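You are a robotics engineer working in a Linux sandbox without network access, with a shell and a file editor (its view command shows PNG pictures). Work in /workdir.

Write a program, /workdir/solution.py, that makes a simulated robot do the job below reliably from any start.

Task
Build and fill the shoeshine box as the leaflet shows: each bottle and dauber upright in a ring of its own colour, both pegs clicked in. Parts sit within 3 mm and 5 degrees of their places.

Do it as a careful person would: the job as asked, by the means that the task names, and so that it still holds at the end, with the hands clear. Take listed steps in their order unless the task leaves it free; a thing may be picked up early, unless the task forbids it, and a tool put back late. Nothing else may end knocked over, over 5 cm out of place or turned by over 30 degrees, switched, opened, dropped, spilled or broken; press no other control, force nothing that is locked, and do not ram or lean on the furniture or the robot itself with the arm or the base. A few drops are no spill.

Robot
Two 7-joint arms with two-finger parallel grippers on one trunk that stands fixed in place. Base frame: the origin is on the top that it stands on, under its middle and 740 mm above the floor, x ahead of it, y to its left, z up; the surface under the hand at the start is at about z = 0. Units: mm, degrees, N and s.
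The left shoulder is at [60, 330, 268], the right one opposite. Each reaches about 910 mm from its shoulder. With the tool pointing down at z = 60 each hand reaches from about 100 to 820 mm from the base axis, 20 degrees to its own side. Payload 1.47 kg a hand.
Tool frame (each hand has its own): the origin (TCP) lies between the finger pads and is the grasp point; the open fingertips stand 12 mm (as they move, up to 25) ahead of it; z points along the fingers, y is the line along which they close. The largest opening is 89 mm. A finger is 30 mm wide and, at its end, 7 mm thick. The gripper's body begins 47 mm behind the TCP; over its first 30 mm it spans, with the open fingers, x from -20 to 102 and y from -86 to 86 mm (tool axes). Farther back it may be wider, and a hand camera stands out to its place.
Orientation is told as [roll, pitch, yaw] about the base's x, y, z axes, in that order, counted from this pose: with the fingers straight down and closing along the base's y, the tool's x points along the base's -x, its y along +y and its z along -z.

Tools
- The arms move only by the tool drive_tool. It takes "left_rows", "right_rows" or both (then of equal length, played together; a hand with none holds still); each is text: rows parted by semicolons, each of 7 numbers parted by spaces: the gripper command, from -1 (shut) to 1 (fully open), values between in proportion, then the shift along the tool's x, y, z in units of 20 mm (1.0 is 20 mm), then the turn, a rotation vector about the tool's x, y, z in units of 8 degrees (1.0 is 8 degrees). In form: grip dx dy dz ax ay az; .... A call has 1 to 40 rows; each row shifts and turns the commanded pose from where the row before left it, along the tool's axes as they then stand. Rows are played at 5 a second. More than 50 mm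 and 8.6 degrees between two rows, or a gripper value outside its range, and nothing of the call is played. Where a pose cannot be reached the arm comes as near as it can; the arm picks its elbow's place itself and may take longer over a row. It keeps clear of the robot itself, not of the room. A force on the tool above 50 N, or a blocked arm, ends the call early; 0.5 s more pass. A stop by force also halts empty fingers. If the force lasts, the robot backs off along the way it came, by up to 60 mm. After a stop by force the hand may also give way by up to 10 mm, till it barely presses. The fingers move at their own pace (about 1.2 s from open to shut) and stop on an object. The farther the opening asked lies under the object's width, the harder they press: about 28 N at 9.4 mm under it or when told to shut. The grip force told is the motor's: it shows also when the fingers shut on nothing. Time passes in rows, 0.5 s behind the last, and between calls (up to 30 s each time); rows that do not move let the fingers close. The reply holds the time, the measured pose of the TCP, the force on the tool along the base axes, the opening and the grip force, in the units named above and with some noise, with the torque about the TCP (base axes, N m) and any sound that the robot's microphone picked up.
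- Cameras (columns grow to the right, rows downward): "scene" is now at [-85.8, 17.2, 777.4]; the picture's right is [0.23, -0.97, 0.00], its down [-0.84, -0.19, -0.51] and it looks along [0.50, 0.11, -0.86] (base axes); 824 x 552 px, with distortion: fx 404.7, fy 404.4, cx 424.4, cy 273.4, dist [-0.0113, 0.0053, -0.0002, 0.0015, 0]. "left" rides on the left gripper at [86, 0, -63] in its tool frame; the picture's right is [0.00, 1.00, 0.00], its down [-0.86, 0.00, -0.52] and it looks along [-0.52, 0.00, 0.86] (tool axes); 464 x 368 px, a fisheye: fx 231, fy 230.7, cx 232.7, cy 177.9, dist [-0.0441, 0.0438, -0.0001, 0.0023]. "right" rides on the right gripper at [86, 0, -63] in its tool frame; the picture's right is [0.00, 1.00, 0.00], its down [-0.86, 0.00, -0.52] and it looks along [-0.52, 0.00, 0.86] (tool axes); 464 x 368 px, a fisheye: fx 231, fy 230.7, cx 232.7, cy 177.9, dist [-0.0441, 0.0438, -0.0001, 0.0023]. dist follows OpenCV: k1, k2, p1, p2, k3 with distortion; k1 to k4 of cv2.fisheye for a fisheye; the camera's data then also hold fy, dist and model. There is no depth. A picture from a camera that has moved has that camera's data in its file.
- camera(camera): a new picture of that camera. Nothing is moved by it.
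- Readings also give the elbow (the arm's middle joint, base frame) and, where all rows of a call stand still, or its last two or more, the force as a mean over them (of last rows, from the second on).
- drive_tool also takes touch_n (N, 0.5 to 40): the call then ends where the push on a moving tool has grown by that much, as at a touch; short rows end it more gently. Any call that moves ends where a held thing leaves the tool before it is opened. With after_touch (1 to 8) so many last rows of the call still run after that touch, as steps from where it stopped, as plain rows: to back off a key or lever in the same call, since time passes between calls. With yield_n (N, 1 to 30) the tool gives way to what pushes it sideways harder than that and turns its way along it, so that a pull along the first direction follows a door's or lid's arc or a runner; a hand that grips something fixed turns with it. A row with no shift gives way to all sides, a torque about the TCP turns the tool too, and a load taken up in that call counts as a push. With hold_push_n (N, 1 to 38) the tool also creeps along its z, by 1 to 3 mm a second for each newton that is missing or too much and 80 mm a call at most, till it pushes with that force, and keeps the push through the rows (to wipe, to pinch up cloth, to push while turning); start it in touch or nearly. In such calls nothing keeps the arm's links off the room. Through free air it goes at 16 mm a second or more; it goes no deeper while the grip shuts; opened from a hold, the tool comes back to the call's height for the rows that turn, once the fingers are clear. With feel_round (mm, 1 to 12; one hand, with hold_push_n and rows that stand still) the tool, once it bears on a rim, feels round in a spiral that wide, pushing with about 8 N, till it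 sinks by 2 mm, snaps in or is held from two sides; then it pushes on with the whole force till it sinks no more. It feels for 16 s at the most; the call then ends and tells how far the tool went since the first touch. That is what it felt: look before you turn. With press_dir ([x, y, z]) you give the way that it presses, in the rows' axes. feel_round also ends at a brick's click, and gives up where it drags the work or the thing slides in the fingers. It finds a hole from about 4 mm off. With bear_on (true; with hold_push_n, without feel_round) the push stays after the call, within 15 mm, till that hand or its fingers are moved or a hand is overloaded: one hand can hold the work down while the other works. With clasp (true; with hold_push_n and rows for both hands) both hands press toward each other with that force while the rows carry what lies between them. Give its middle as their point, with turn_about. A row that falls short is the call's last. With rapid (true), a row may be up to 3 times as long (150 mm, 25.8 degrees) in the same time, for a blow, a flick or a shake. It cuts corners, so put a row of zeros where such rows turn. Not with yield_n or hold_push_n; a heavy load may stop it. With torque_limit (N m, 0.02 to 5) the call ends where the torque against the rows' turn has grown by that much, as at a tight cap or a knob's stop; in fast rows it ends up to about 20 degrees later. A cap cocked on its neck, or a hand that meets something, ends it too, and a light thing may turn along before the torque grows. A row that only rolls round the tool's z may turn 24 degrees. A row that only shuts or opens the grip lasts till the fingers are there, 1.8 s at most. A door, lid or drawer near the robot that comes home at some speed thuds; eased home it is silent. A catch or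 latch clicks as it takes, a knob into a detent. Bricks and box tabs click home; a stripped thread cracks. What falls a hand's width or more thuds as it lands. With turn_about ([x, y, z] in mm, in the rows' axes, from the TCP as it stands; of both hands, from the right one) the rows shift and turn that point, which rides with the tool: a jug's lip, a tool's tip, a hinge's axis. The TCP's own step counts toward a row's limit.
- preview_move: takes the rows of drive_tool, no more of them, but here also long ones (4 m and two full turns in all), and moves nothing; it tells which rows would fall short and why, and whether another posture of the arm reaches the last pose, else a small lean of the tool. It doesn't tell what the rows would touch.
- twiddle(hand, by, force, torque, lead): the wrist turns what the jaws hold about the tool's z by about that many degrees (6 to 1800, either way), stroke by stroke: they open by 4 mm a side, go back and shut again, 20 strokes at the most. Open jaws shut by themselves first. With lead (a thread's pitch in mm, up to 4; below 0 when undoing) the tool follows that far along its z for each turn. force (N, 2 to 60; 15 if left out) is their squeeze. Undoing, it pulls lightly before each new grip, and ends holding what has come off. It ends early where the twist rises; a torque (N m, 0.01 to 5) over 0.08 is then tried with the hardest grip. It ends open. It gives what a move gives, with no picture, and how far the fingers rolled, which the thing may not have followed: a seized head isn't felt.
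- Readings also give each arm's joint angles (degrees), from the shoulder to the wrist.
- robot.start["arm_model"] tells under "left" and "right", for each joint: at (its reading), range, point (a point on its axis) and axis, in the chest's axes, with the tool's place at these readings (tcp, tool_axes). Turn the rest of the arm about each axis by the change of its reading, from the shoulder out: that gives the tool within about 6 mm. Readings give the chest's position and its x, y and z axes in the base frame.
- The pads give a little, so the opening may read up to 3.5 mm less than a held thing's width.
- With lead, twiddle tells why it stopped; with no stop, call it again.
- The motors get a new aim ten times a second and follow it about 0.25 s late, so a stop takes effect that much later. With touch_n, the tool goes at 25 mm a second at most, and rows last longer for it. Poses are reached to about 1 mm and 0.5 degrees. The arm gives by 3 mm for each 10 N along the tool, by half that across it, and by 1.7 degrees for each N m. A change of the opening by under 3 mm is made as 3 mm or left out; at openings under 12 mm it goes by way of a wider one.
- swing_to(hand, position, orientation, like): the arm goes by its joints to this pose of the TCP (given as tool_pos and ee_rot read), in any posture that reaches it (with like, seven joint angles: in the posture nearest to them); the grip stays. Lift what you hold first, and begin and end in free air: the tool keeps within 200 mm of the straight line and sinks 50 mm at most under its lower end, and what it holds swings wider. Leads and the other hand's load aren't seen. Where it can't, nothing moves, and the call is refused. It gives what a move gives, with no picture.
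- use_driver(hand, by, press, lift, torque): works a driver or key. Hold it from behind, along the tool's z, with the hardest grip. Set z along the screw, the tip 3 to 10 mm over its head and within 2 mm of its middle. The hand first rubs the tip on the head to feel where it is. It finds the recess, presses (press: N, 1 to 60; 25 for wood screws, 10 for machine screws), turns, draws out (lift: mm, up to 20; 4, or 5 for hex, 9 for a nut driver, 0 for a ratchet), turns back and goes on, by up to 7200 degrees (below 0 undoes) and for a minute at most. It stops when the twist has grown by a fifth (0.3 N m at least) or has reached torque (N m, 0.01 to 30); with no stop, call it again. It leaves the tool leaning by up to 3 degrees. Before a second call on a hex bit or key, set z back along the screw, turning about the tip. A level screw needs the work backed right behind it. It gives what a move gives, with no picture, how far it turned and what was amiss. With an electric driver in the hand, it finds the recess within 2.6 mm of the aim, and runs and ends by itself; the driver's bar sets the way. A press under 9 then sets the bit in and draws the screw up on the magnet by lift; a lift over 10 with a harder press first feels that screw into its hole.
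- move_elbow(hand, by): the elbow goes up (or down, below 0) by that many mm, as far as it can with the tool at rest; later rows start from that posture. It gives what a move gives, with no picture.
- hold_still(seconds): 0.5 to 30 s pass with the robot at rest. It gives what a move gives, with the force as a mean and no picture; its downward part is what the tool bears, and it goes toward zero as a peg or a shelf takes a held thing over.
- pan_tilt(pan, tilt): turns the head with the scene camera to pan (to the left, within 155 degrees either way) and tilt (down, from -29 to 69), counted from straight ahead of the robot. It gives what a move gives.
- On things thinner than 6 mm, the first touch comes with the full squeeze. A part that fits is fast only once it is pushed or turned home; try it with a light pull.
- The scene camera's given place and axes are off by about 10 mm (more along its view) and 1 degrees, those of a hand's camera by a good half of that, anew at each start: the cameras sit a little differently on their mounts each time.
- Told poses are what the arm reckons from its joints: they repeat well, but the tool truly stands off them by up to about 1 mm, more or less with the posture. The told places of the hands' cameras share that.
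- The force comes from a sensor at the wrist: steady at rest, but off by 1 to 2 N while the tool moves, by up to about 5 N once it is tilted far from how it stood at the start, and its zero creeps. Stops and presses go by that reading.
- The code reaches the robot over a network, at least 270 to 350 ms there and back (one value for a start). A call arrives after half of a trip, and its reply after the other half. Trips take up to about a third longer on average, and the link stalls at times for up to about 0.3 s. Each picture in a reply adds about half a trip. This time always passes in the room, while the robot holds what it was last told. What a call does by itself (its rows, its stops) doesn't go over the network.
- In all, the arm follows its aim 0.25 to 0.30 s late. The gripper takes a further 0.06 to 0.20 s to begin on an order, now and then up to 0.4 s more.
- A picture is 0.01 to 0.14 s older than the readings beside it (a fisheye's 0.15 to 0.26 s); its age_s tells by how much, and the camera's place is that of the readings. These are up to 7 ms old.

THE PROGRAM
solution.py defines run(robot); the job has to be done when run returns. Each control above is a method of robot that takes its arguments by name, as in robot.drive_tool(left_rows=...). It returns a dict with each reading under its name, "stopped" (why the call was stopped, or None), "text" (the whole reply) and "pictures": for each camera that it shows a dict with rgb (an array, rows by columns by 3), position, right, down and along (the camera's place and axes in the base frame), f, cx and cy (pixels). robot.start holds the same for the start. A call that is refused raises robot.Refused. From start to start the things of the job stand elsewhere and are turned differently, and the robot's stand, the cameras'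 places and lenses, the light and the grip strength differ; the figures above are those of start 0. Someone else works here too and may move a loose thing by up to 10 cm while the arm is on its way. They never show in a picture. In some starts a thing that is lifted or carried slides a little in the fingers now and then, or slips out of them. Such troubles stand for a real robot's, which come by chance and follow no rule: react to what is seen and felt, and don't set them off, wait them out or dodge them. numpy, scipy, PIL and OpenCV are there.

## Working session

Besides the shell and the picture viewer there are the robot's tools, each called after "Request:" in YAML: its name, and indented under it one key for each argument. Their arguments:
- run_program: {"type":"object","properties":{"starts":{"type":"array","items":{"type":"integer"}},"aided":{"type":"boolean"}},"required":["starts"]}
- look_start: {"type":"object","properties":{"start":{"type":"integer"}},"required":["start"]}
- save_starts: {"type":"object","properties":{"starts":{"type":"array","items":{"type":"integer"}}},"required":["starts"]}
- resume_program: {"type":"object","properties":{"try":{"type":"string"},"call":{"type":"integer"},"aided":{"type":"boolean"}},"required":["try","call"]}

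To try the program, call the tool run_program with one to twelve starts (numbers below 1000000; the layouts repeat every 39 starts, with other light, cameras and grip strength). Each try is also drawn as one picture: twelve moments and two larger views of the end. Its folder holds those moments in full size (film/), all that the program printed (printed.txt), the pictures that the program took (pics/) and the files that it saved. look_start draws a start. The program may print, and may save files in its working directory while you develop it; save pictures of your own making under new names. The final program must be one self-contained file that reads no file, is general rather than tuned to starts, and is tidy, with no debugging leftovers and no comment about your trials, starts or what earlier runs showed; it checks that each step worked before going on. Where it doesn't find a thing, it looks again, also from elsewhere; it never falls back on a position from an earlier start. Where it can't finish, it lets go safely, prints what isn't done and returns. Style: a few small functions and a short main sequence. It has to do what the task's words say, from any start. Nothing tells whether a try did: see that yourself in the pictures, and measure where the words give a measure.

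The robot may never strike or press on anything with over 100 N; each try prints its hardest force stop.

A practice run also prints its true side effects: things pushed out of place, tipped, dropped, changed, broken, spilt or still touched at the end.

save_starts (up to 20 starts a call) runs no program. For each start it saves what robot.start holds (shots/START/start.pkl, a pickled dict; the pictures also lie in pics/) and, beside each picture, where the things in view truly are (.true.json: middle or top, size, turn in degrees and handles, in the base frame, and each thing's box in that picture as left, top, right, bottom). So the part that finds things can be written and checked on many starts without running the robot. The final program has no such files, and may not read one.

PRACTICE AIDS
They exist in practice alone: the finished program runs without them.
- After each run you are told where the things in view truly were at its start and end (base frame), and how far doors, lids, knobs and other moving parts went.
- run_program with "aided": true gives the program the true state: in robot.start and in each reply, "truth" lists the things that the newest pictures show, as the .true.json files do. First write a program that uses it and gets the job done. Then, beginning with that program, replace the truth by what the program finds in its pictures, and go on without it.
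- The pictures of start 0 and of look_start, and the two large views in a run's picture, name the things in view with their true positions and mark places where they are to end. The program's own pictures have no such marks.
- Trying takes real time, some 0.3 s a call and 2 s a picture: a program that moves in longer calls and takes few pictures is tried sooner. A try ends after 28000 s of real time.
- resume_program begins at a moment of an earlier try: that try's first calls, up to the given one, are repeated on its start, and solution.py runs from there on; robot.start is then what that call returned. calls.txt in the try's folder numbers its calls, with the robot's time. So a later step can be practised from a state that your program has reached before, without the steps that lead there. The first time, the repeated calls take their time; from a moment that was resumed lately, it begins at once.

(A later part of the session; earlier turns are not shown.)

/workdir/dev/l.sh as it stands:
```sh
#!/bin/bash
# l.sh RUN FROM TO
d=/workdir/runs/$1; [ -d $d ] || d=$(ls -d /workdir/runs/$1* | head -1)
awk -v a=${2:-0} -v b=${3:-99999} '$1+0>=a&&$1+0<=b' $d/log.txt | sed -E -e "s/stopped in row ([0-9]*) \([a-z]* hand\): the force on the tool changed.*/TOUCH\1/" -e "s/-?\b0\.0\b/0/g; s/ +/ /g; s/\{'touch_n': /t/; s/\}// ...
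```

Request:
run_program:
  starts: [235,236,239,240,242,244,247,250,253,257,260,264]
  aided: true

```text
start 235: the program ran to its end; ended at 2012 s after 967 calls; force stops 0; side effects: none; picture: runs/040_start235/film.png
truly, at the start (base frame, mm): shoeshine frame middle [242.0, -91.0, 75.0], turned -4.0 degrees; side board middle [240.0, -340.0, 31.0], turned -90.0 degrees; side board middle [290.0, -340.0, 31.0], turned -90.0 degrees; cream bottle middle [291.0, 69.0, 44.0], turned 5.0 degrees; cream dauber middle [300.0, 203.0, 43.0], turned -70.0 degrees; cream bottle middle [227.0, 41.0, 44.0], turned 21.0 degrees; cream dauber middle [274.0, 343.0, 43.0], turned 80.0 degrees; cream bottle middle [442.0, 74.0, 44.0], turned -15.0 degrees; cream dauber middle [252.0, 257.0, 43.0], turned -79.0 degrees; cream bottle middle [196.0, 376.0, 44.0], turned 68.0 degrees; cream dauber middle [271.0, 397.0, 43.0], turned 108.0 degrees; hole plate middle [435.0, 280.0, 16.0], turned -90.0 degrees; top bar middle [352.0, -375.0, 19.0], turned -95.0 degrees; footrest middle [526.0, -331.0, 14.0], turned 159.0 degrees; lock peg middle [68.0, -215.0, 21.0], turned -164.0 degrees; lock peg middle [447.0, -188.0, 21.0], turned -97.0 degrees
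truly, at the end (base frame, mm): shoeshine frame middle [243.0, -92.0, 75.0], turned -4.0 degrees; side board middle [249.0, -24.0, 38.0], turned -4.0 degrees; side board middle [238.0, -160.0, 38.0], turned -4.0 degrees; cream bottle middle [329.0, -127.0, 57.0], turned -135.0 degrees; cream dauber middle [334.0, -63.0, 56.0], turned 109.0 degrees; cream bottle middle [270.0, -121.0, 57.0], turned -175.0 degrees; cream dauber middle [276.0, -59.0, 56.0], turned -90.0 degrees; cream bottle middle [214.0, -117.0, 57.0], turned -55.0 degrees; cream dauber middle [160.0, 83.0, 12.0], turned 166.0 degrees; cream bottle middle [156.0, -114.0, 57.0], turned 19.0 degrees; cream dauber middle [159.0, -52.0, 56.0], turned 89.0 degrees; hole plate middle [244.0, -93.0, 54.0], turned 176.0 degrees; top bar middle [352.0, -375.0, 19.0], turned -95.0 degrees; footrest middle [526.0, -331.0, 14.0], turned 159.0 degrees; lock peg middle [68.0, -215.0, 21.0], turned -164.0 degrees; lock peg middle [447.0, -188.0, 21.0], turned -97.0 degrees
bottle: dropped on purpose
bottle: dropped on purpose
dauber: dropped on purpose
dauber: dropped on purpose
dauber: stopped in row 2 (left hand): the held thing left the tool; the commanded pose is now the measured one
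dauber: stopped (left hand): the held thing left the tool; the commanded pose is now the measured one
dauber: stopped (left hand): the held thing left the tool; the commanded pose is now the measured one
dauber: out of reach
dauber: out of reach
dauber: out of reach
dauber: stopped in row 1 (left hand): the held thing left the tool; the commanded pose is now the measured one
not done: rest, bar, red dauber, peg, peg

start 236: the program ran to its end; ended at 2396 s after 1087 calls; force stops 0; side effects: none; picture: runs/040_start236/film.png
truly, at the start (base frame, mm): shoeshine frame middle [222.0, 41.0, 75.0], turned 6.0 degrees; side board middle [240.0, -340.0, 31.0], turned -90.0 degrees; side board middle [290.0, -340.0, 31.0], turned -90.0 degrees; cream bottle middle [262.0, 345.0, 44.0], turned -8.0 degrees; cream dauber middle [327.0, 400.0, 43.0], turned 104.0 degrees; cream bottle middle [262.0, 412.0, 44.0], turned -159.0 degrees; cream dauber middle [420.0, 168.0, 43.0], turned 95.0 degrees; cream bottle middle [354.0, 200.0, 44.0], turned -97.0 degrees; cream dauber middle [139.0, 413.0, 43.0], turned 142.0 degrees; cream bottle middle [197.0, 362.0, 44.0], turned -108.0 degrees; cream dauber middle [127.0, 185.0, 43.0], turned -20.0 degrees; hole plate middle [535.0, 308.0, 16.0], turned 26.0 degrees; top bar middle [375.0, -368.0, 19.0], turned -88.0 degrees; footrest middle [460.0, -260.0, 14.0], turned -92.0 degrees; lock peg middle [543.0, -493.0, 21.0], turned -32.0 degrees; lock peg middle [485.0, -539.0, 21.0], turned 35.0 degrees
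truly, at the end (base frame, mm): shoeshine frame middle [221.0, 40.0, 75.0], turned 5.0 degrees; side board middle [215.0, 107.0, 38.0], turned -175.0 degrees; side board middle [228.0, -28.0, 38.0], turned 5.0 degrees; cream bottle middle [311.0, 21.0, 57.0], turned 70.0 degrees; cream dauber middle [304.0, 85.0, 56.0], turned -53.0 degrees; cream bottle middle [254.0, 17.0, 57.0], turned -146.0 degrees; cream dauber middle [246.0, 77.0, 56.0], turned 34.0 degrees; cream bottle middle [195.0, 11.0, 57.0], turned -152.0 degrees; cream dauber middle [189.0, 74.0, 56.0], turned 42.0 degrees; cream bottle middle [139.0, 6.0, 57.0], turned -132.0 degrees; cream dauber middle [194.0, 141.0, 12.0], turned -93.0 degrees; hole plate middle [222.0, 41.0, 54.0], turned -175.0 degrees; top bar middle [375.0, -368.0, 19.0], turned -88.0 degrees; footrest middle [460.0, -260.0, 14.0], turned -92.0 degrees; lock peg middle [543.0, -493.0, 21.0], turned -32.0 degrees; lock peg middle [485.0, -539.0, 21.0], turned 35.0 degrees
bottle: dropped on purpose
bottle: dropped on purpose
dauber: dropped on purpose
dauber: dropped on purpose
dauber: it had to be drawn clear first
dauber: the fingers missed it
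dauber: the fingers missed it
dauber: the fingers missed it
not done: rest, bar, blue dauber, peg, peg

start 239: the program ran to its end; ended at 2831 s after 1444 calls; force stops 0; side effects: none; picture: runs/040_start239/film.png
truly, at the start (base frame, mm): shoeshine frame middle [311.0, -129.0, 75.0], turned -84.0 degrees; side board middle [240.0, -440.0, 31.0], turned -90.0 degrees; side board middle [290.0, -440.0, 31.0], turned -90.0 degrees; cream bottle middle [254.0, 129.0, 44.0], turned -110.0 degrees; cream dauber middle [198.0, 73.0, 43.0], turned 87.0 degrees; cream bottle middle [118.0, -119.0, 44.0], turned 53.0 degrees; cream dauber middle [217.0, 398.0, 43.0], turned 129.0 degrees; cream bottle middle [174.0, -18.0, 44.0], turned -79.0 degrees; cream dauber middle [291.0, 233.0, 43.0], turned -119.0 degrees; cream bottle middle [141.0, 249.0, 44.0], turned -12.0 degrees; cream dauber middle [102.0, 82.0, 43.0], turned -167.0 degrees; hole plate middle [487.0, 210.0, 16.0], turned 10.0 degrees; top bar middle [344.0, -482.0, 19.0], turned -94.0 degrees; footrest middle [530.0, -438.0, 14.0], turned 180.0 degrees; lock peg middle [529.0, -161.0, 21.0], turned -145.0 degrees; lock peg middle [527.0, -249.0, 21.0], turned -129.0 degrees
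truly, at the end (base frame, mm): shoeshine frame middle [310.0, -129.0, 75.0], turned -84.0 degrees; side board middle [378.0, -121.0, 38.0], turned 96.0 degrees; side board middle [243.0, -135.0, 38.0], turned 96.0 degrees; cream bottle middle [328.0, -40.0, 57.0], turned -140.0 degrees; cream dauber middle [266.0, -45.0, 56.0], turned 77.0 degrees; cream bottle middle [334.0, -98.0, 57.0], turned 71.0 degrees; cream dauber middle [272.0, -104.0, 56.0], turned 15.0 degrees; cream bottle middle [341.0, -154.0, 57.0], turned -64.0 degrees; cream dauber middle [279.0, -160.0, 56.0], turned -166.0 degrees; cream bottle middle [345.0, -212.0, 57.0], turned 114.0 degrees; cream dauber middle [285.0, -219.0, 56.0], turned 46.0 degrees; hole plate middle [310.0, -129.0, 54.0], turned -84.0 degrees; top bar middle [311.0, -129.0, 146.0], turned 96.0 degrees; footrest middle [310.0, -129.0, 164.0], turned -84.0 degrees; lock peg middle [324.0, -262.0, 143.0], turned -104.0 degrees; lock peg middle [297.0, 5.0, 143.0], turned 7.0 degrees
bottle: dropped on purpose
bottle: dropped on purpose
bottle: out of reach
bottle: out of reach
bottle: stopped in row 5 (left hand): the held thing left the tool; the commanded pose is now the measured one
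dauber: dropped on purpose
dauber: dropped on purpose
dauber: it does not go in
peg: dropped on purpose
peg: stopped in row 5 (right hand): the held thing left the tool; the commanded pose is now the measured one
peg: stopped in row 7 (right hand): the held thing left the tool; the commanded pose is now the measured one
peg: dropped on purpose
the box is built and filled

start 240: the program ran to its end; ended at 2896 s after 1450 calls; force stops 0; side effects: none; picture: runs/040_start240/film.png
truly, at the start (base frame, mm): shoeshine frame middle [231.0, -157.0, 75.0], turned 177.0 degrees; side board middle [240.0, -440.0, 31.0], turned -90.0 degrees; side board middle [290.0, -440.0, 31.0], turned -90.0 degrees; cream bottle middle [102.0, 120.0, 44.0], turned 19.0 degrees; cream dauber middle [111.0, 54.0, 43.0], turned -57.0 degrees; cream bottle middle [472.0, 0.0, 44.0], turned -21.0 degrees; cream dauber middle [423.0, -63.0, 43.0], turned -63.0 degrees; cream bottle middle [340.0, 158.0, 44.0], turned -6.0 degrees; cream dauber middle [212.0, 398.0, 43.0], turned -36.0 degrees; cream bottle middle [252.0, 62.0, 44.0], turned 116.0 degrees; cream dauber middle [265.0, 123.0, 43.0], turned -28.0 degrees; hole plate middle [383.0, 286.0, 16.0], turned 12.0 degrees; top bar middle [362.0, -461.0, 19.0], turned -98.0 degrees; footrest middle [604.0, -425.0, 14.0], turned 168.0 degrees; lock peg middle [587.0, -555.0, 21.0], turned 28.0 degrees; lock peg middle [118.0, -474.0, 21.0], turned -111.0 degrees
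truly, at the end (base frame, mm): shoeshine frame middle [232.0, -158.0, 75.0], turned 177.0 degrees; side board middle [228.0, -225.0, 38.0], turned -3.0 degrees; side board middle [235.0, -90.0, 38.0], turned -3.0 degrees; cream bottle middle [315.0, -190.0, 57.0], turned -134.0 degrees; cream dauber middle [321.0, -128.0, 56.0], turned 20.0 degrees; cream bottle middle [260.0, -187.0, 57.0], turned -39.0 degrees; cream dauber middle [262.0, -125.0, 56.0], turned -21.0 degrees; cream bottle middle [202.0, -182.0, 57.0], turned -16.0 degrees; cream dauber middle [204.0, -122.0, 56.0], turned 168.0 degrees; cream bottle middle [143.0, -180.0, 57.0], turned -127.0 degrees; cream dauber middle [147.0, -118.0, 56.0], turned -75.0 degrees; hole plate middle [231.0, -158.0, 54.0], turned 177.0 degrees; top bar middle [232.0, -157.0, 146.0], turned -3.0 degrees; footrest middle [604.0, -425.0, 14.0], turned 168.0 degrees; lock peg middle [366.0, -164.0, 143.0], turned -37.0 degrees; lock peg middle [440.0, -2.0, 21.0], turned 170.0 degrees
bottle: dropped on purpose
bottle: dropped on purpose
dauber: dropped on purpose
dauber: dropped on purpose
dauber: no hand reaches it
dauber: no hand reaches it
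dauber: no hand reaches it
peg: dropped on purpose
peg: it is not seen where it was
peg: dropped on purpose
peg: stopped in row 6 (right hand): the held thing left the tool; the commanded pose is now the measured one
peg: stopped in row 4 (right hand): the held thing left the tool; the commanded pose is now the measured one
peg: stopped in row 6 (right hand): the held thing left the tool; the commanded pose is now the measured one
not done: rest, peg

start 242: the program ran to its end; ended at 1403 s after 663 calls; force stops 0; side effects: none; picture: runs/040_start242/film.png
truly, at the start (base frame, mm): shoeshine frame middle [235.0, -67.0, 75.0], turned 176.0 degrees; side board middle [240.0, -340.0, 31.0], turned -90.0 degrees; side board middle [290.0, -340.0, 31.0], turned -90.0 degrees; cream bottle middle [299.0, 314.0, 44.0], turned 132.0 degrees; cream dauber middle [504.0, 103.0, 43.0], turned 11.0 degrees; cream bottle middle [564.0, 287.0, 44.0], turned 103.0 degrees; cream dauber middle [334.0, 95.0, 43.0], turned 156.0 degrees; cream bottle middle [136.0, 228.0, 44.0], turned 160.0 degrees; cream dauber middle [99.0, 119.0, 43.0], turned 98.0 degrees; cream bottle middle [211.0, 96.0, 44.0], turned -93.0 degrees; cream dauber middle [416.0, 455.0, 43.0], turned 165.0 degrees; hole plate middle [435.0, 280.0, 16.0], turned -90.0 degrees; top bar middle [346.0, -370.0, 19.0], turned -87.0 degrees; footrest middle [440.0, -304.0, 14.0], turned -87.0 degrees; lock peg middle [543.0, -475.0, 21.0], turned 53.0 degrees; lock peg middle [470.0, -500.0, 21.0], turned -132.0 degrees
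truly, at the end (base frame, mm): shoeshine frame middle [236.0, -65.0, 75.0], turned 177.0 degrees; side board middle [241.0, 3.0, 38.0], turned 177.0 degrees; side board middle [232.0, -133.0, 38.0], turned -3.0 degrees; cream bottle middle [323.0, -97.0, 57.0], turned 57.0 degrees; cream dauber middle [326.0, -35.0, 56.0], turned -142.0 degrees; cream bottle middle [263.0, -93.0, 57.0], turned 37.0 degrees; cream dauber middle [267.0, -31.0, 56.0], turned 138.0 degrees; cream bottle middle [206.0, -90.0, 57.0], turned 126.0 degrees; cream bottle middle [147.0, -87.0, 57.0], turned -36.0 degrees; cream dauber middle [426.0, 415.0, 12.0], turned -163.0 degrees; hole plate middle [237.0, -65.0, 54.0], turned 177.0 degrees; top bar middle [346.0, -370.0, 19.0], turned -87.0 degrees; footrest middle [440.0, -304.0, 14.0], turned -87.0 degrees; lock peg middle [543.0, -475.0, 21.0], turned 53.0 degrees; lock peg middle [470.0, -500.0, 21.0], turned -132.0 degrees
bottle: dropped on purpose
bottle: dropped on purpose
dauber: dropped on purpose
dauber: dropped on purpose
dauber: stopped (left hand): the arm was blocked; the commanded pose is now the measured one
dauber: stopped in row 1 (left hand): the arm was blocked (arm near the robot's body); the commanded pose is now the measured one
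dauber: stopped in row 2 (left hand): the arm was blocked (hand on the robot's body); the commanded pose is now the measured one
dauber: stopped (left hand): the arm was blocked (hand on the robot's body); the commanded pose is now the measured one
the hands are not parked: stopped in row 2 (left hand): the arm was blocked; the commanded pose is now the measured one
not done: rest, bar, red dauber, blue dauber, peg, peg

start 244: the program ran to its end; ended at 2103 s after 958 calls; force stops 0; side effects: none; picture: runs/040_start244/film.png
truly, at the start (base frame, mm): shoeshine frame middle [357.0, 36.0, 75.0], turned 173.0 degrees; side board middle [240.0, -240.0, 31.0], turned -90.0 degrees; side board middle [290.0, -240.0, 31.0], turned -90.0 degrees; cream bottle middle [99.0, 204.0, 44.0], turned 27.0 degrees; cream dauber middle [161.0, 462.0, 43.0], turned 8.0 degrees; cream bottle middle [323.0, 266.0, 44.0], turned 113.0 degrees; cream dauber middle [246.0, 456.0, 43.0], turned -53.0 degrees; cream bottle middle [476.0, 276.0, 44.0], turned 13.0 degrees; cream dauber middle [165.0, 238.0, 43.0], turned 102.0 degrees; cream bottle middle [414.0, 423.0, 44.0], turned -134.0 degrees; cream dauber middle [260.0, 249.0, 43.0], turned -96.0 degrees; hole plate middle [529.0, 485.0, 16.0], turned -89.0 degrees; top bar middle [380.0, -249.0, 19.0], turned -100.0 degrees; footrest middle [588.0, -241.0, 14.0], turned 153.0 degrees; lock peg middle [129.0, -94.0, 21.0], turned 141.0 degrees; lock peg middle [598.0, -372.0, 21.0], turned 24.0 degrees
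truly, at the end (base frame, mm): shoeshine frame middle [355.0, 36.0, 75.0], turned 173.0 degrees; side board middle [364.0, 103.0, 38.0], turned -7.0 degrees; side board middle [347.0, -31.0, 38.0], turned 173.0 degrees; cream bottle middle [439.0, -2.0, 57.0], turned -55.0 degrees; cream dauber middle [446.0, 61.0, 56.0], turned -163.0 degrees; cream bottle middle [382.0, 6.0, 57.0], turned -22.0 degrees; cream dauber middle [389.0, 68.0, 56.0], turned 165.0 degrees; cream bottle middle [325.0, 13.0, 57.0], turned 2.0 degrees; cream dauber middle [159.0, 318.0, 12.0], turned 171.0 degrees; cream bottle middle [266.0, 20.0, 57.0], turned -156.0 degrees; cream dauber middle [272.0, 80.0, 56.0], turned 66.0 degrees; hole plate middle [356.0, 36.0, 54.0], turned 173.0 degrees; top bar middle [380.0, -249.0, 19.0], turned -100.0 degrees; footrest middle [588.0, -241.0, 14.0], turned 153.0 degrees; lock peg middle [129.0, -94.0, 21.0], turned 141.0 degrees; lock peg middle [598.0, -372.0, 21.0], turned 24.0 degrees
bottle: dropped on purpose
bottle: dropped on purpose
dauber: dropped on purpose
dauber: dropped on purpose
dauber: no hand reaches it
dauber: out of reach
dauber: out of reach
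dauber: out of reach
dauber: out of reach
dauber: out of reach
dauber: out of reach
dauber: out of reach
dauber: no hand reaches it
dauber: out of reach
dauber: out of reach
dauber: out of reach
dauber: out of reach
dauber: no hand reaches it
dauber: no hand reaches it
not done: rest, bar, red dauber, peg, peg

start 247: the program ran to its end; ended at 2756 s after 1367 calls; force stops 0; side effects: none; picture: runs/040_start247/film.png
truly, at the start (base frame, mm): shoeshine frame middle [258.0, -15.0, 75.0], turned 67.0 degrees; side board middle [240.0, -340.0, 31.0], turned -90.0 degrees; side board middle [290.0, -340.0, 31.0], turned -90.0 degrees; cream bottle middle [433.0, 58.0, 44.0], turned 111.0 degrees; cream dauber middle [81.0, 468.0, 43.0], turned -9.0 degrees; cream bottle middle [280.0, 224.0, 44.0], turned -84.0 degrees; cream dauber middle [200.0, 256.0, 43.0], turned 130.0 degrees; cream bottle middle [450.0, 382.0, 44.0], turned 49.0 degrees; cream dauber middle [233.0, 478.0, 43.0], turned 78.0 degrees; cream bottle middle [63.0, 219.0, 44.0], turned 68.0 degrees; cream dauber middle [321.0, 409.0, 43.0], turned -21.0 degrees; hole plate middle [461.0, 278.0, 16.0], turned -178.0 degrees; top bar middle [352.0, -404.0, 19.0], turned 88.0 degrees; footrest middle [465.0, -252.0, 14.0], turned -84.0 degrees; lock peg middle [121.0, -228.0, 21.0], turned 154.0 degrees; lock peg middle [551.0, -311.0, 21.0], turned -74.0 degrees
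truly, at the end (base frame, mm): shoeshine frame middle [259.0, -15.0, 75.0], turned 67.0 degrees; side board middle [321.0, -42.0, 38.0], turned -113.0 degrees; side board middle [197.0, 12.0, 38.0], turned 66.0 degrees; cream bottle middle [318.0, 54.0, 57.0], turned 46.0 degrees; cream dauber middle [261.0, 80.0, 56.0], turned 178.0 degrees; cream bottle middle [296.0, 0.0, 57.0], turned 113.0 degrees; cream dauber middle [238.0, 26.0, 56.0], turned 3.0 degrees; cream bottle middle [272.0, -52.0, 57.0], turned -20.0 degrees; cream dauber middle [216.0, -26.0, 56.0], turned -109.0 degrees; cream bottle middle [248.0, -105.0, 57.0], turned -141.0 degrees; cream dauber middle [193.0, -81.0, 56.0], turned -86.0 degrees; hole plate middle [260.0, -15.0, 54.0], turned -113.0 degrees; top bar middle [259.0, -16.0, 146.0], turned -114.0 degrees; footrest middle [258.0, -15.0, 164.0], turned -113.0 degrees; lock peg middle [206.0, -138.0, 143.0], turned 101.0 degrees; lock peg middle [313.0, 108.0, 143.0], turned -25.0 degrees
bottle: dropped on purpose
bottle: dropped on purpose
bottle: out of reach
dauber: dropped on purpose
dauber: dropped on purpose
dauber: out of reach
dauber: the hand does not get down to it
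dauber: stopped in row 3 (left hand): the held thing left the tool; the commanded pose is now the measured one
dauber: out of reach
dauber: out of reach
dauber: out of reach
dauber: out of reach
dauber: out of reach
dauber: out of reach
dauber: out of reach
dauber: out of reach
dauber: out of reach
dauber: the hand does not get down to it
dauber: out of reach
dauber: out of reach
dauber: out of reach
dauber: out of reach
dauber: out of reach
peg: dropped on purpose
peg: dropped on purpose
the box is built and filled

start 250: the program ran to its end; ended at 2085 s after 1021 calls; force stops 0; side effects: none; picture: runs/040_start250/film.png
truly, at the start (base frame, mm): shoeshine frame middle [229.0, 73.0, 75.0], turned -95.0 degrees; side board middle [240.0, -290.0, 31.0], turned -90.0 degrees; side board middle [290.0, -290.0, 31.0], turned -90.0 degrees; cream bottle middle [245.0, 561.0, 44.0], turned 162.0 degrees; cream dauber middle [108.0, 409.0, 43.0], turned 65.0 degrees; cream bottle middle [365.0, 86.0, 44.0], turned -87.0 degrees; cream dauber middle [231.0, 315.0, 43.0], turned -173.0 degrees; cream bottle middle [247.0, 431.0, 44.0], turned 71.0 degrees; cream dauber middle [497.0, 20.0, 43.0], turned 137.0 degrees; cream bottle middle [169.0, 291.0, 44.0], turned -9.0 degrees; cream dauber middle [457.0, 142.0, 43.0], turned 118.0 degrees; hole plate middle [430.0, 339.0, 16.0], turned -77.0 degrees; top bar middle [367.0, -322.0, 19.0], turned -97.0 degrees; footrest middle [465.0, -152.0, 14.0], turned 88.0 degrees; lock peg middle [593.0, -250.0, 21.0], turned -114.0 degrees; lock peg middle [512.0, -302.0, 21.0], turned -144.0 degrees
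truly, at the end (base frame, mm): shoeshine frame middle [231.0, 71.0, 75.0], turned -94.0 degrees; side board middle [298.0, 67.0, 38.0], turned 86.0 degrees; side board middle [163.0, 76.0, 38.0], turned -94.0 degrees; cream bottle middle [265.0, 156.0, 57.0], turned 23.0 degrees; cream dauber middle [202.0, 161.0, 56.0], turned -164.0 degrees; cream bottle middle [259.0, 100.0, 57.0], turned -122.0 degrees; cream dauber middle [198.0, 102.0, 56.0], turned 113.0 degrees; cream bottle middle [255.0, 40.0, 57.0], turned 124.0 degrees; cream dauber middle [194.0, 44.0, 56.0], turned -2.0 degrees; cream bottle middle [251.0, -16.0, 57.0], turned 78.0 degrees; cream dauber middle [190.0, -13.0, 56.0], turned -127.0 degrees; hole plate middle [231.0, 72.0, 54.0], turned -94.0 degrees; top bar middle [231.0, 72.0, 146.0], turned -94.0 degrees; footrest middle [229.0, 71.0, 164.0], turned -94.0 degrees; lock peg middle [222.0, -63.0, 143.0], turned -155.0 degrees; lock peg middle [240.0, 205.0, 143.0], turned 92.0 degrees
bottle: dropped on purpose
bottle: dropped on purpose
dauber: dropped on purpose
dauber: dropped on purpose
peg: dropped on purpose
peg: dropped on purpose
the box is built and filled

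start 253: the program ran to its end; ended at 2926 s after 1388 calls; force stops 0; side effects: none; picture: runs/040_start253/film.png
truly, at the start (base frame, mm): shoeshine frame middle [353.0, -261.0, 75.0], turned -13.0 degrees; side board middle [240.0, -540.0, 31.0], turned -90.0 degrees; side board middle [290.0, -540.0, 31.0], turned -90.0 degrees; cream bottle middle [200.0, 294.0, 44.0], turned 32.0 degrees; cream dauber middle [234.0, -59.0, 43.0], turned -159.0 degrees; cream bottle middle [206.0, 214.0, 44.0], turned -151.0 degrees; cream dauber middle [61.0, -63.0, 43.0], turned -163.0 degrees; cream bottle middle [166.0, 106.0, 44.0], turned -174.0 degrees; cream dauber middle [106.0, -135.0, 43.0], turned 48.0 degrees; cream bottle middle [321.0, 174.0, 44.0], turned 68.0 degrees; cream dauber middle [437.0, 253.0, 43.0], turned -62.0 degrees; hole plate middle [410.0, 28.0, 16.0], turned -26.0 degrees; top bar middle [353.0, -601.0, 19.0], turned -91.0 degrees; footrest middle [449.0, -528.0, 14.0], turned -86.0 degrees; lock peg middle [571.0, -633.0, 21.0], turned -127.0 degrees; lock peg middle [624.0, -519.0, 21.0], turned -27.0 degrees
truly, at the end (base frame, mm): shoeshine frame middle [354.0, -262.0, 75.0], turned -13.0 degrees; side board middle [340.0, -329.0, 38.0], turned -13.0 degrees; side board middle [370.0, -196.0, 38.0], turned -12.0 degrees; cream bottle middle [277.0, -217.0, 57.0], turned 114.0 degrees; cream dauber middle [262.0, -276.0, 56.0], turned -150.0 degrees; cream bottle middle [332.0, -230.0, 57.0], turned -3.0 degrees; cream dauber middle [318.0, -291.0, 56.0], turned 163.0 degrees; cream bottle middle [390.0, -242.0, 57.0], turned -151.0 degrees; cream dauber middle [374.0, -303.0, 56.0], turned 6.0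 degrees; cream bottle middle [444.0, -254.0, 57.0], turned 175.0 degrees; cream dauber middle [433.0, -314.0, 56.0], turned 140.0 degrees; hole plate middle [355.0, -262.0, 54.0], turned -13.0 degrees; top bar middle [354.0, -263.0, 146.0], turned -13.0 degrees; footrest middle [354.0, -264.0, 164.0], turned -12.0 degrees; lock peg middle [485.0, -292.0, 143.0], turned -138.0 degrees; lock peg middle [224.0, -233.0, 143.0], turned 21.0 degrees
bottle: dropped on purpose
bottle: dropped on purpose
bottle: stopped in row 5 (left hand): the held thing left the tool; the commanded pose is now the measured one
dauber: dropped on purpose
dauber: dropped on purpose
dauber: it is not seen where it was
dauber: stopped (left hand): the held thing left the tool; the commanded pose is now the measured one
peg: dropped on purpose
peg: dropped on purpose
the box is built and filled

start 257: the program ran to its end; ended at 2073 s after 1019 calls; force stops 0; side effects: none; picture: runs/040_start257/film.png
truly, at the start (base frame, mm): shoeshine frame middle [218.0, 64.0, 75.0], turned -79.0 degrees; side board middle [240.0, -240.0, 31.0], turned -90.0 degrees; side board middle [290.0, -240.0, 31.0], turned -90.0 degrees; cream bottle middle [401.0, 188.0, 44.0], turned 92.0 degrees; cream dauber middle [322.0, 378.0, 43.0], turned -147.0 degrees; cream bottle middle [234.0, 494.0, 44.0], turned -53.0 degrees; cream dauber middle [84.0, 473.0, 43.0], turned -155.0 degrees; cream bottle middle [66.0, 214.0, 44.0], turned -114.0 degrees; cream dauber middle [202.0, 257.0, 43.0], turned -93.0 degrees; cream bottle middle [383.0, 19.0, 44.0], turned 36.0 degrees; cream dauber middle [324.0, 482.0, 43.0], turned -66.0 degrees; hole plate middle [441.0, 396.0, 16.0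], turned -84.0 degrees; top bar middle [366.0, -212.0, 19.0], turned -91.0 degrees; footrest middle [592.0, -194.0, 14.0], turned -18.0 degrees; lock peg middle [411.0, -460.0, 21.0], turned 132.0 degrees; lock peg middle [622.0, -343.0, 21.0], turned -123.0 degrees
truly, at the end (base frame, mm): shoeshine frame middle [218.0, 64.0, 75.0], turned -79.0 degrees; side board middle [284.0, 78.0, 38.0], turned 101.0 degrees; side board middle [151.0, 52.0, 38.0], turned -79.0 degrees; cream bottle middle [227.0, 154.0, 57.0], turned 43.0 degrees; cream dauber middle [167.0, 144.0, 56.0], turned -22.0 degrees; cream bottle middle [239.0, 97.0, 57.0], turned 20.0 degrees; cream dauber middle [177.0, 85.0, 56.0], turned 4.0 degrees; cream bottle middle [250.0, 40.0, 57.0], turned 2.0 degrees; cream dauber middle [188.0, 28.0, 56.0], turned 35.0 degrees; cream bottle middle [262.0, -17.0, 57.0], turned 87.0 degrees; cream dauber middle [200.0, -28.0, 56.0], turned 170.0 degrees; hole plate middle [218.0, 65.0, 54.0], turned -79.0 degrees; top bar middle [218.0, 65.0, 146.0], turned -79.0 degrees; footrest middle [217.0, 65.0, 164.0], turned -79.0 degrees; lock peg middle [192.0, 196.0, 143.0], turned -172.0 degrees; lock peg middle [244.0, -67.0, 143.0], turned -65.0 degrees
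bottle: dropped on purpose
bottle: dropped on purpose
dauber: dropped on purpose
dauber: dropped on purpose
peg: dropped on purpose
peg: dropped on purpose
the box is built and filled

start 260: the program ran to its end; ended at 2722 s after 1330 calls; force stops 0; side effects: none; picture: runs/040_start260/film.png
truly, at the start (base frame, mm): shoeshine frame middle [368.0, 56.0, 75.0], turned -28.0 degrees; side board middle [240.0, -290.0, 31.0], turned -90.0 degrees; side board middle [290.0, -290.0, 31.0], turned -90.0 degrees; cream bottle middle [233.0, 398.0, 44.0], turned -115.0 degrees; cream dauber middle [315.0, 340.0, 43.0], turned 12.0 degrees; cream bottle middle [108.0, -59.0, 44.0], turned 33.0 degrees; cream dauber middle [431.0, 244.0, 43.0], turned 9.0 degrees; cream bottle middle [305.0, 265.0, 44.0], turned -171.0 degrees; cream dauber middle [198.0, 240.0, 43.0], turned 68.0 degrees; cream bottle middle [247.0, 492.0, 44.0], turned -147.0 degrees; cream dauber middle [368.0, 234.0, 43.0], turned 113.0 degrees; hole plate middle [487.0, 506.0, 16.0], turned 5.0 degrees; top bar middle [363.0, -323.0, 19.0], turned -90.0 degrees; footrest middle [612.0, -345.0, 14.0], turned 70.0 degrees; lock peg middle [453.0, -258.0, 21.0], turned 73.0 degrees; lock peg middle [40.0, -122.0, 21.0], turned -108.0 degrees
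truly, at the end (base frame, mm): shoeshine frame middle [371.0, 58.0, 75.0], turned -28.0 degrees; side board middle [402.0, 118.0, 38.0], turned -28.0 degrees; side board middle [339.0, -2.0, 38.0], turned 152.0 degrees; cream bottle middle [435.0, -6.0, 57.0], turned 36.0 degrees; cream dauber middle [465.0, 48.0, 56.0], turned -163.0 degrees; cream bottle middle [384.0, 20.0, 57.0], turned 128.0 degrees; cream dauber middle [413.0, 75.0, 56.0], turned -177.0 degrees; cream bottle middle [332.0, 48.0, 57.0], turned -168.0 degrees; cream dauber middle [362.0, 102.0, 56.0], turned -165.0 degrees; cream bottle middle [281.0, 74.0, 57.0], turned -6.0 degrees; cream dauber middle [310.0, 130.0, 56.0], turned 100.0 degrees; hole plate middle [371.0, 58.0, 54.0], turned 152.0 degrees; top bar middle [371.0, 58.0, 146.0], turned 152.0 degrees; footrest middle [371.0, 59.0, 164.0], turned 152.0 degrees; lock peg middle [489.0, -5.0, 143.0], turned 87.0 degrees; lock peg middle [252.0, 121.0, 143.0], turned -106.0 degrees
board: it does not go in
bottle: dropped on purpose
bottle: dropped on purpose
dauber: dropped on purpose
dauber: dropped on purpose
dauber: out of reach
peg: dropped on purpose
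peg: it touched down early
peg: dropped on purpose
the box is built and filled

start 264: the program ran to its end; ended at 1991 s after 1003 calls; force stops 0; side effects: none; picture: runs/040_start264/film.png
truly, at the start (base frame, mm): shoeshine frame middle [384.0, -173.0, 75.0], turned 179.0 degrees; side board middle [240.0, -440.0, 31.0], turned -90.0 degrees; side board middle [290.0, -440.0, 31.0], turned -90.0 degrees; cream bottle middle [135.0, 94.0, 44.0], turned -52.0 degrees; cream dauber middle [514.0, -44.0, 43.0], turned -141.0 degrees; cream bottle middle [271.0, 206.0, 44.0], turned 0.0 degrees; cream dauber middle [325.0, 278.0, 43.0], turned -16.0 degrees; cream bottle middle [218.0, 63.0, 44.0], turned -122.0 degrees; cream dauber middle [88.0, 164.0, 43.0], turned 164.0 degrees; cream bottle middle [184.0, -45.0, 44.0], turned 178.0 degrees; cream dauber middle [177.0, 252.0, 43.0], turned -144.0 degrees; hole plate middle [441.0, 185.0, 16.0], turned -88.0 degrees; top bar middle [357.0, -485.0, 19.0], turned 87.0 degrees; footrest middle [444.0, -379.0, 14.0], turned -92.0 degrees; lock peg middle [336.0, -298.0, 21.0], turned 11.0 degrees; lock peg middle [516.0, -315.0, 21.0], turned -154.0 degrees
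truly, at the end (base frame, mm): shoeshine frame middle [383.0, -172.0, 75.0], turned 178.0 degrees; side board middle [384.0, -105.0, 38.0], turned -2.0 degrees; side board middle [381.0, -240.0, 38.0], turned -2.0 degrees; cream bottle middle [470.0, -201.0, 57.0], turned -54.0 degrees; cream dauber middle [470.0, -139.0, 56.0], turned -7.0 degrees; cream bottle middle [412.0, -200.0, 57.0], turned -106.0 degrees; cream dauber middle [413.0, -139.0, 56.0], turned 2.0 degrees; cream bottle middle [354.0, -198.0, 57.0], turned -72.0 degrees; cream dauber middle [356.0, -136.0, 56.0], turned 26.0 degrees; cream bottle middle [296.0, -197.0, 57.0], turned -147.0 degrees; cream dauber middle [297.0, -134.0, 56.0], turned -132.0 degrees; hole plate middle [383.0, -173.0, 54.0], turned 178.0 degrees; top bar middle [383.0, -172.0, 146.0], turned 178.0 degrees; footrest middle [383.0, -171.0, 164.0], turned 179.0 degrees; lock peg middle [517.0, -176.0, 143.0], turned 48.0 degrees; lock peg middle [249.0, -169.0, 143.0], turned -126.0 degrees
bottle: dropped on purpose
bottle: dropped on purpose
dauber: dropped on purpose
dauber: dropped on purpose
peg: dropped on purpose
peg: dropped on purpose
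the box is built and filled
```

```bash
cd /workdir; for s in 235 236 242; do echo "=== $s"; grep -v '^   ' runs/040_start$s/log.txt | awk '/DROPPED.*dauber/{p=1} p' | grep -v 'search12\|insert True\|^[0-9]* put [lr]\|review' | cut -c1-135 | head -42; done
```

```text
=== 235
469 DROPPED brown dauber [293.1 225.4 289.3] [1.9 -11.0]
531 search3 brown dauber q1.21 [291.8 320.0 12.5]  err[-1.2 -0.0 0.5] tilt90/90 4s
531 take left blue dauber [271.0 396.7 85.0] twist-3 lean-0 w17
554 take left black dauber [300.1 203.2 85.0] twist-2 lean-0 w17
566 NEWPLACE cream dauber [307.0, 158.0, 43.0] [0.0, 86.0] -97.0 tools [306.0 158.0 290.4] [289.0 -710.3 360.0]
568 DROPPED black dauber [306.7 156.5 290.1] [0.1 -0.4]
628 search3 black dauber q1.74 [306.5 158.6 43.1]  err[-0.5 0.6 0.1] tilt0/0 9s
647 search3 brown dauber q1.26 [292.1 319.9 12.8]  err[-0.9 -0.1 0.8] tilt90/90 4s
647 take left red dauber [251.9 257.1 85.0] twist6 lean0 w17
658 put FAILED stopped in row 2 (left hand): the held thing left the tool; the commanded pose is now the measured one
659 NEWPLACE cream dauber [329.0, 288.0, 12.0] [-1.0, 25.0] -166.0 tools [331.3 225.1 305.4] [289.2 -709.6 359.8]
720 search3 brown dauber q1.28 [291.9 319.8 12.3]  err[-1.1 -0.2 0.3] tilt90/90 6s
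739 search3 red dauber q0.98 [328.0 287.7 12.3]  err[-1.0 -0.3 0.3] tilt90/90 6s
739 take left black dauber [307.4 158.0 85.0] twist5 lean-0 w17
760 take left brown dauber [294.5 359.4 26.2] twist-101 lean-60 w17
782 take left red dauber [317.0 325.6 26.8] twist-73 lean-60 w17
793 NEWPLACE cream dauber [285.0, 275.0, 12.0] [-6.0, 30.0] -118.0 tools [351.2 323.7 304.4] [291.1 -709.9 359.7]
793 put FAILED stopped (left hand): the held thing left the tool; the commanded pose is now the measured one
855 search3 red dauber q1.29 [284.5 274.2 12.7]  err[-0.5 0.2 0.7] tilt90/90 4s
861 take right red dauber [295.7 263.8 32.2] twist80 lean29 w24
865 take FAILED out of reach
870 take left red dauber [297.3 268.8 28.7] twist-9 lean-0 w24
878 set_down left red dauber
887 NEWPLACE cream dauber [173.0, 120.0, 12.0] [-4.0, 29.0] -178.0 tools [171.7 104.8 73.8] [290.6 -709.9 360.2]
894 take right red dauber [170.0 105.5 31.9] twist14 lean30 w24
898 take FAILED out of reach
898 take right red dauber [170.0 113.0 31.0] twist14 lean45 w24
901 swing_to REFUSED it found no way there; nothing moved
901 take FAILED out of reach
905 take left red dauber [170.0 106.0 27.7] twist-26 lean-0 w24
914 set_down left red dauber
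925 take left red dauber [170.0 106.0 27.7] twist-26 lean-0 w24
934 set_down left red dauber
945 take left red dauber [170.0 106.0 27.7] twist-26 lean-0 w24
954 set_down left red dauber
961 NEWPLACE cream dauber [159.0, 75.0, 19.0] [0.0, 38.0] 166.0 tools [171.6 104.7 290.7] [289.0 -710.2 360.1]
962 set_down FAILED stopped in row 1 (left hand): the held thing left the tool; the commanded pose is now the measured one
=== 236
452 DROPPED black dauber [321.5 316.0 290.1] [-0.4 -5.5]
512 search3 black dauber q1.29 [336.8 409.9 12.8]  err[-0.2 -0.1 0.8] tilt90/90 4s
512 take left brown dauber [419.9 168.5 85.0] twist-6 lean-0 w17
532 take left blue dauber [122.9 179.2 85.2] twist127 lean-15 w17
543 NEWPLACE cream dauber [214.0, 143.0, 12.0] [-1.0, 25.0] -96.0 tools [122.4 176.5 290.9] [289.4 -709.9 359.7]
545 DROPPED blue dauber [151.6 160.5 290.4] [7.1 -4.0]
606 search3 black dauber q1.31 [336.8 409.7 13.4]  err[-0.2 -0.3 1.4] tilt90/90 13s
625 search3 blue dauber q0.75 [214.0 142.4 13.0]  err[0.0 -0.6 1.0] tilt90/90 7s
649 search3 blue dauber q0.65 [161.0 72.1 53.1]  err[-86.0 -6.9 -2.9] tilt42/0 4s
670 search3 blue dauber q0.81 [220.4 84.5 61.6]  err[-26.6 5.5 5.6] tilt5/0 4s
670 take left red dauber [144.7 417.7 85.2] twist-1 lean15 w17
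693 take left black dauber [343.9 448.7 27.3] twist-123 lean-60 w17
715 drag blue dauber
723 NEWPLACE cream dauber [194.0, 141.0, 12.0] [-2.0, 26.0] -93.0 tools [214.2 141.5 48.0] [291.0 -710.4 359.3]
724 drag FAILED it had to be drawn clear first
789 search3 blue dauber q0.79 [221.7 69.7 57.0]  err[-25.3 -9.3 1.0] tilt11/0 4s
811 search3 blue dauber q0.81 [221.8 69.8 57.7]  err[-25.2 -9.2 1.7] tilt11/0 8s
833 search3 blue dauber q0.88 [220.5 74.3 57.2]  err[-26.5 -4.7 1.2] tilt8/0 4s
833 take left blue dauber [225.0 71.0 98.8] twist66 lean5 w17
843 take FAILED the fingers missed it
908 search3 blue dauber q0.82 [221.9 70.4 56.7]  err[-25.1 -8.6 0.7] tilt11/0 6s
930 search3 blue dauber q0.81 [221.6 70.5 56.2]  err[-25.4 -8.5 0.2] tilt10/0 4s
952 search3 blue dauber q0.74 [192.5 139.6 14.9]  err[-1.5 -1.4 2.9] tilt93/90 4s
952 take left blue dauber [222.5 72.5 99.5] twist58 lean-4 w17
962 take FAILED the fingers missed it
1027 search3 blue dauber q0.74 [217.7 78.5 55.6]  err[-28.3 -0.5 -0.4] tilt3/0 4s
1049 search3 blue dauber q0.75 [217.9 78.8 55.9]  err[-28.1 -0.2 -0.1] tilt3/0 4s
1071 search3 blue dauber q0.82 [222.2 70.2 57.1]  err[-23.8 -8.8 1.1] tilt10/0 4s
1071 take left blue dauber [229.4 72.8 98.4] twist77 lean10 w17
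1081 take FAILED the fingers missed it
=== 242
449 DROPPED red dauber [130.6 104.5 289.6] [7.8 -3.1]
515 search3 red dauber q1.65 [27.8 133.4 11.8]  err[0.8 0.4 -0.2] tilt91/90 5s
515 take left brown dauber [334.5 95.3 85.0] twist-4 lean-0 w17
537 take left blue dauber [416.0 454.7 85.0] twist-4 lean-0 w17
547 NEWPLACE cream dauber [427.0, 415.0, 12.0] [-3.0, 28.0] -163.0 tools [415.2 453.9 231.5] [289.5 -709.6 360.0]
549 DROPPED blue dauber [408.6 431.2 232.7] [-1.7 -5.8]
615 search3 red dauber q1.62 [28.2 133.5 11.8]  err[1.2 0.5 -0.2] tilt91/90 16s
634 search3 blue dauber q1.24 [426.5 414.1 11.8]  err[0.5 -0.9 -0.2] tilt91/90 9s
634 take left black dauber [504.1 103.1 85.0] twist-3 lean-0 w17
655 take left red dauber [-10.8 141.0 25.6] twist100 lean-61 w17
658 take FAILED stopped (left hand): the arm was blocked; the commanded pose is now the measured one
```

```bash
cd /workdir && W=210 dev/l.sh 040_start242 650 700; for s in 240 244 247; do echo "=== $s"; grep -v '^   ' runs/040_start$s/log.txt | awk '/DROPPED.*dauber/{p=1} /take right bar/{p=0} p' | grep -v 'search12\|insert True\|^[0-9]* put [lr]\|review\|NEWPL\|take FAILED out' | cut -c1-115 | head -44; done
```

```text
 650 fit1 black dauber [0.1 0 0.6 0.1 -0.4 0] q0.72 err[-0.2 -0.6 -1.2] tilt0/1
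 650 fit2 plate [-0.1 0.3 0 0 0 0] q0.99 err[-1.2 0.6 0] -0.4
 650 fit2 plate [-0.1 0.3 0 0 0 0] q0.99 err[-1.2 0.6 0] -0.4
 651 l t5 [323.8 -34.0 136.2] F [0.8 -0.4 0] M [0.02, 0.07, -0.01] w 18.2 
 652 l t4 [324.2 -35.5 98.3] F [0.9 -0.3 0.8] M [0, 0.05, 0] w 18.2 TOUCH14
 652 lower 1.6
 653 fit1 black dauber [0 0 -0.6 0.2 0.2 0] q0.67 err[-1.2 -0.3 -0.3] tilt0/0
 653 fit1 plate [0 0 -0.1 0 0 0] q0.96 err[-1.1 0.6 0.1] -0.4
 653 fit1 plate [0 0 -0.1 0 0 0] q0.96 err[-1.1 0.6 0.1] -0.4
653 insert True [0.5 0.5 0.2 0 -0.2 -0.1]
 654 fingers 25.2 -> 24.8 
655 take left red dauber [-10.8 141.0 25.6] twist100 lean-61 w17
 658 swing_to stopped (left hand): the arm was blocked; the commanded pose is now the measured one
658 take FAILED stopped (left hand): the arm was blocked; the commanded pose is now the measured one
658 review
 659 l { [199.6 99.1 349.8] F [-2.1 0.1 0.7] M [-0.07, 0.04, -0.08] w 32.7 stopped in row 1 (left hand): the arm was blocked (arm near the robot's body); the commanded pose is now the measured one
659 review FAILED stopped in row 1 (left hand): the arm was blocked (arm near the robot's body); the commanded pose is now the measured one
659 review
 660 l { [200.9 99.8 348.8] F [-2.0 0.1 0.8] M [-0.07, 0.06, -0.08] w 32.7 stopped in row 2 (left hand): the arm was blocked (hand on the robot's body); the commanded pose is now the measured one
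660 review FAILED stopped in row 2 (left hand): the arm was blocked (hand on the robot's body); the commanded pose is now the measured one
660 review
 662 swing_to stopped (left hand): the arm was blocked (hand on the robot's body); the commanded pose is now the measured one
662 review FAILED stopped (left hand): the arm was blocked (hand on the robot's body); the commanded pose is now the measured one
 663 l { [208.6 101.8 341.0] F [-1.9 0.2 0.8] M [-0.07, 0.06, -0.09] w 32.7 stopped in row 2 (left hand): the arm was blocked; the commanded pose is now the measured one
=== 240
437 DROPPED black dauber [121.2 50.9 277.4] [2.7 -0.6]
504 search3 black dauber q1.22 [49.0 58.8 12.1]  err[-0.0 -0.2 0.1] tilt91/90 4s
510 take right brown dauber [422.9 -63.0 85.0] twist-6 lean-0 w17
534 take left red dauber [218.4 394.2 85.2] twist128 lean-15 w17
548 DROPPED red dauber [228.1 367.8 289.2] [0.8 -2.8]
614 search3 black dauber q1.19 [49.0 58.8 12.6]  err[0.0 -0.2 0.6] tilt91/90 13s
635 search3 red dauber q1.38 [263.6 421.9 12.3]  err[-0.4 -0.1 0.3] tilt90/90 8s
641 take right blue dauber [264.4 122.9 85.0] twist-6 lean-0 w17
669 take left red dauber [290.1 444.2 31.8] twist14 lean45 w17
694 drag black dauber
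694 drag FAILED no hand reaches it
760 search3 black dauber q1.14 [49.0 58.4 13.1]  err[0.0 -0.6 1.1] tilt90/90 8s
760 drag black dauber
760 drag FAILED no hand reaches it
827 search3 black dauber q1.18 [49.1 58.8 12.7]  err[0.1 -0.2 0.7] tilt91/90 4s
827 drag black dauber
827 drag FAILED no hand reaches it
894 search3 black dauber q1.18 [49.3 58.6 13.3]  err[0.3 -0.4 1.3] tilt90/90 4s
900 take right black dauber [70.6 61.9 31.9] twist-107 lean43 w24
909 set_down right black dauber
919 take right black dauber [382.0 58.0 26.0] twist-95 lean-60 w17
930 swing_to REFUSED it found no way there; nothing moved
=== 244
411 DROPPED blue dauber [265.8 178.1 289.1] [0.9 -12.5]
474 search3 blue dauber q1.22 [270.0 297.1 12.9]  err[-0.0 0.1 0.9] tilt90/90 4s
474 take left brown dauber [245.9 456.1 85.0] twist-4 lean-0 w17
496 take left red dauber [169.3 233.2 85.2] twist-3 lean15 w17
507 DROPPED red dauber [194.7 207.9 238.8] [6.3 -6.2]
578 search4 red dauber q0.88 [158.6 318.1 19.1]  err[-0.4 0.1 7.1] tilt102/90 5s
599 search3 red dauber q0.80 [270.0 297.0 12.9]  err[0.0 0.0 0.9] tilt90/90 8s
620 search3 blue dauber q1.24 [269.9 297.1 13.2]  err[-0.1 0.1 1.2] tilt90/90 8s
620 take left black dauber [168.3 462.6 85.2] twist129 lean-15 w17
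642 take left blue dauber [274.0 336.5 27.3] twist-98 lean-60 w17
663 drag red dauber
663 drag FAILED no hand reaches it
732 search4 red dauber q0.98 [158.9 318.8 20.7]  err[-0.1 0.8 8.7] tilt105/90 5s
732 take left red dauber [169.3 356.0 30.3] twist-92 lean-57 w17
736 take left red dauber [171.5 306.4 38.1] twist119 lean34 w24
738 take left red dauber [171.5 306.4 38.1] twist-61 lean-34 w24
740 take left red dauber [170.0 300.2 39.1] twist-115 lean18 w24
742 take left red dauber [171.7 307.5 37.8] twist-107 lean7 w24
744 take left red dauber [171.7 307.5 37.8] twist73 lean-7 w24
746 take left red dauber [170.0 300.2 39.1] twist65 lean-18 w24
748 drag red dauber
748 drag FAILED no hand reaches it
817 search4 red dauber q0.87 [159.2 319.1 21.7]  err[0.2 1.1 9.7] tilt106/90 5s
845 search4 red dauber q0.87 [159.0 319.1 21.2]  err[0.0 1.1 9.2] tilt105/90 5s
873 search4 red dauber q0.90 [159.0 319.0 20.6]  err[-0.0 1.0 8.6] tilt104/90 5s
873 take left red dauber [175.1 306.7 35.1] twist-112 lean0 w24
877 take left red dauber [175.1 306.7 35.1] twist68 lean-0 w24
879 take left red dauber [173.4 299.5 36.7] twist-121 lean8 w24
881 take left red dauber [173.4 299.5 36.7] twist59 lean-8 w24
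883 drag red dauber
883 drag FAILED no hand reaches it
952 search4 red dauber q0.91 [158.5 317.5 17.5]  err[-0.5 -0.5 5.5] tilt99/90 5s
952 drag red dauber
952 drag FAILED no hand reaches it
=== 247
421 DROPPED red dauber [252.7 366.8 290.7] [0.7 -3.9]
484 search3 red dauber q1.20 [264.8 321.9 12.5]  err[-0.2 -0.1 0.5] tilt91/90 4s
484 take left brown dauber [202.2 249.5 85.2] twist135 lean-15 w17
507 take left blue dauber [321.2 409.1 85.0] twist-2 lean-0 w17
519 DROPPED blue dauber [321.7 404.8 265.6] [0.0 -1.0]
582 search3 red dauber q1.21 [253.9 317.6 12.2]  err[-0.1 -0.4 0.2] tilt91/90 13s
603 search3 blue dauber q1.27 [265.1 426.0 12.6]  err[-0.9 0.0 0.6] tilt91/90 21s
603 take left black dauber [83.4 475.2 85.2] twist-6 lean15 w17
626 take left blue dauber [226.0 433.1 26.3] twist-42 lean-61 w17
628 take left blue dauber [231.7 437.2 31.1] twist153 lean44 w17
634 take FAILED the hand does not get down to it
698 search3 red dauber q1.20 [254.0 317.7 12.5]  err[0.0 -0.3 0.5] tilt91/90 4s
719 search3 blue dauber q1.28 [265.6 426.1 12.4]  err[-0.4 0.1 0.4] tilt90/90 4s
719 take left red dauber [250.0 331.4 32.8] twist-74 lean31 w24
728 set_down left red dauber
730 set_down FAILED stopped in row 3 (left hand): the held thing left the tool; the commanded pose is now the measu
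790 search3 red dauber q1.25 [378.1 336.7 13.1]  err[0.1 -0.3 1.1] tilt91/90 5s
810 search3 blue dauber q1.28 [265.5 425.9 12.3]  err[-0.5 -0.1 0.3] tilt90/90 9s
816 take right red dauber [344.8 326.4 32.3] twist131 lean46 w17
820 take right red dauber [346.3 321.6 31.6] twist116 lean44 w17
824 take right red dauber [344.8 326.4 32.3] twist-49 lean-46 w17
828 take right red dauber [346.3 321.6 31.6] twist-64 lean-44 w17
837 take left red dauber [344.8 326.4 32.3] twist18 lean-46 w17
844 take right red dauber [343.3 331.3 31.6] twist145 lean44 w17
848 take right red dauber [343.3 331.3 31.6] twist-35 lean-44 w17
857 take left red dauber [343.3 331.3 31.6] twist-148 lean44 w17
860 take left red dauber [343.3 331.3 31.6] twist32 lean-44 w17
862 take left red dauber [346.3 321.6 31.6] twist4 lean-44 w17
882 take left blue dauber [232.2 437.2 31.0] twist-28 lean-43 w17
889 take FAILED the hand does not get down to it
953 search3 blue dauber q1.27 [265.5 426.0 12.6]  err[-0.5 -0.0 0.6] tilt90/90 5s
953 take left blue dauber [279.2 423.4 28.6] twist-33 lean-0 w24
962 set_down left blue dauber
972 take left blue dauber [352.0 238.0 26.0] twist-27 lean-60 w17
974 take left blue dauber [355.5 234.5 31.4] twist153 lean45 w17
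976 take left blue dauber [351.9 230.9 30.7] twist139 lean43 w17
982 take right blue dauber [351.9 230.9 30.7] twist-122 lean-43 w17
986 take right blue dauber [351.9 230.9 30.7] twist58 lean43 w17
995 take left blue dauber [384.9 205.1 31.0] twist-24 lean-45 w24
1003 set_down left blue dauber
1012 take left blue dauber [380.0 210.0 85.0] twist6 lean-0 w17
```

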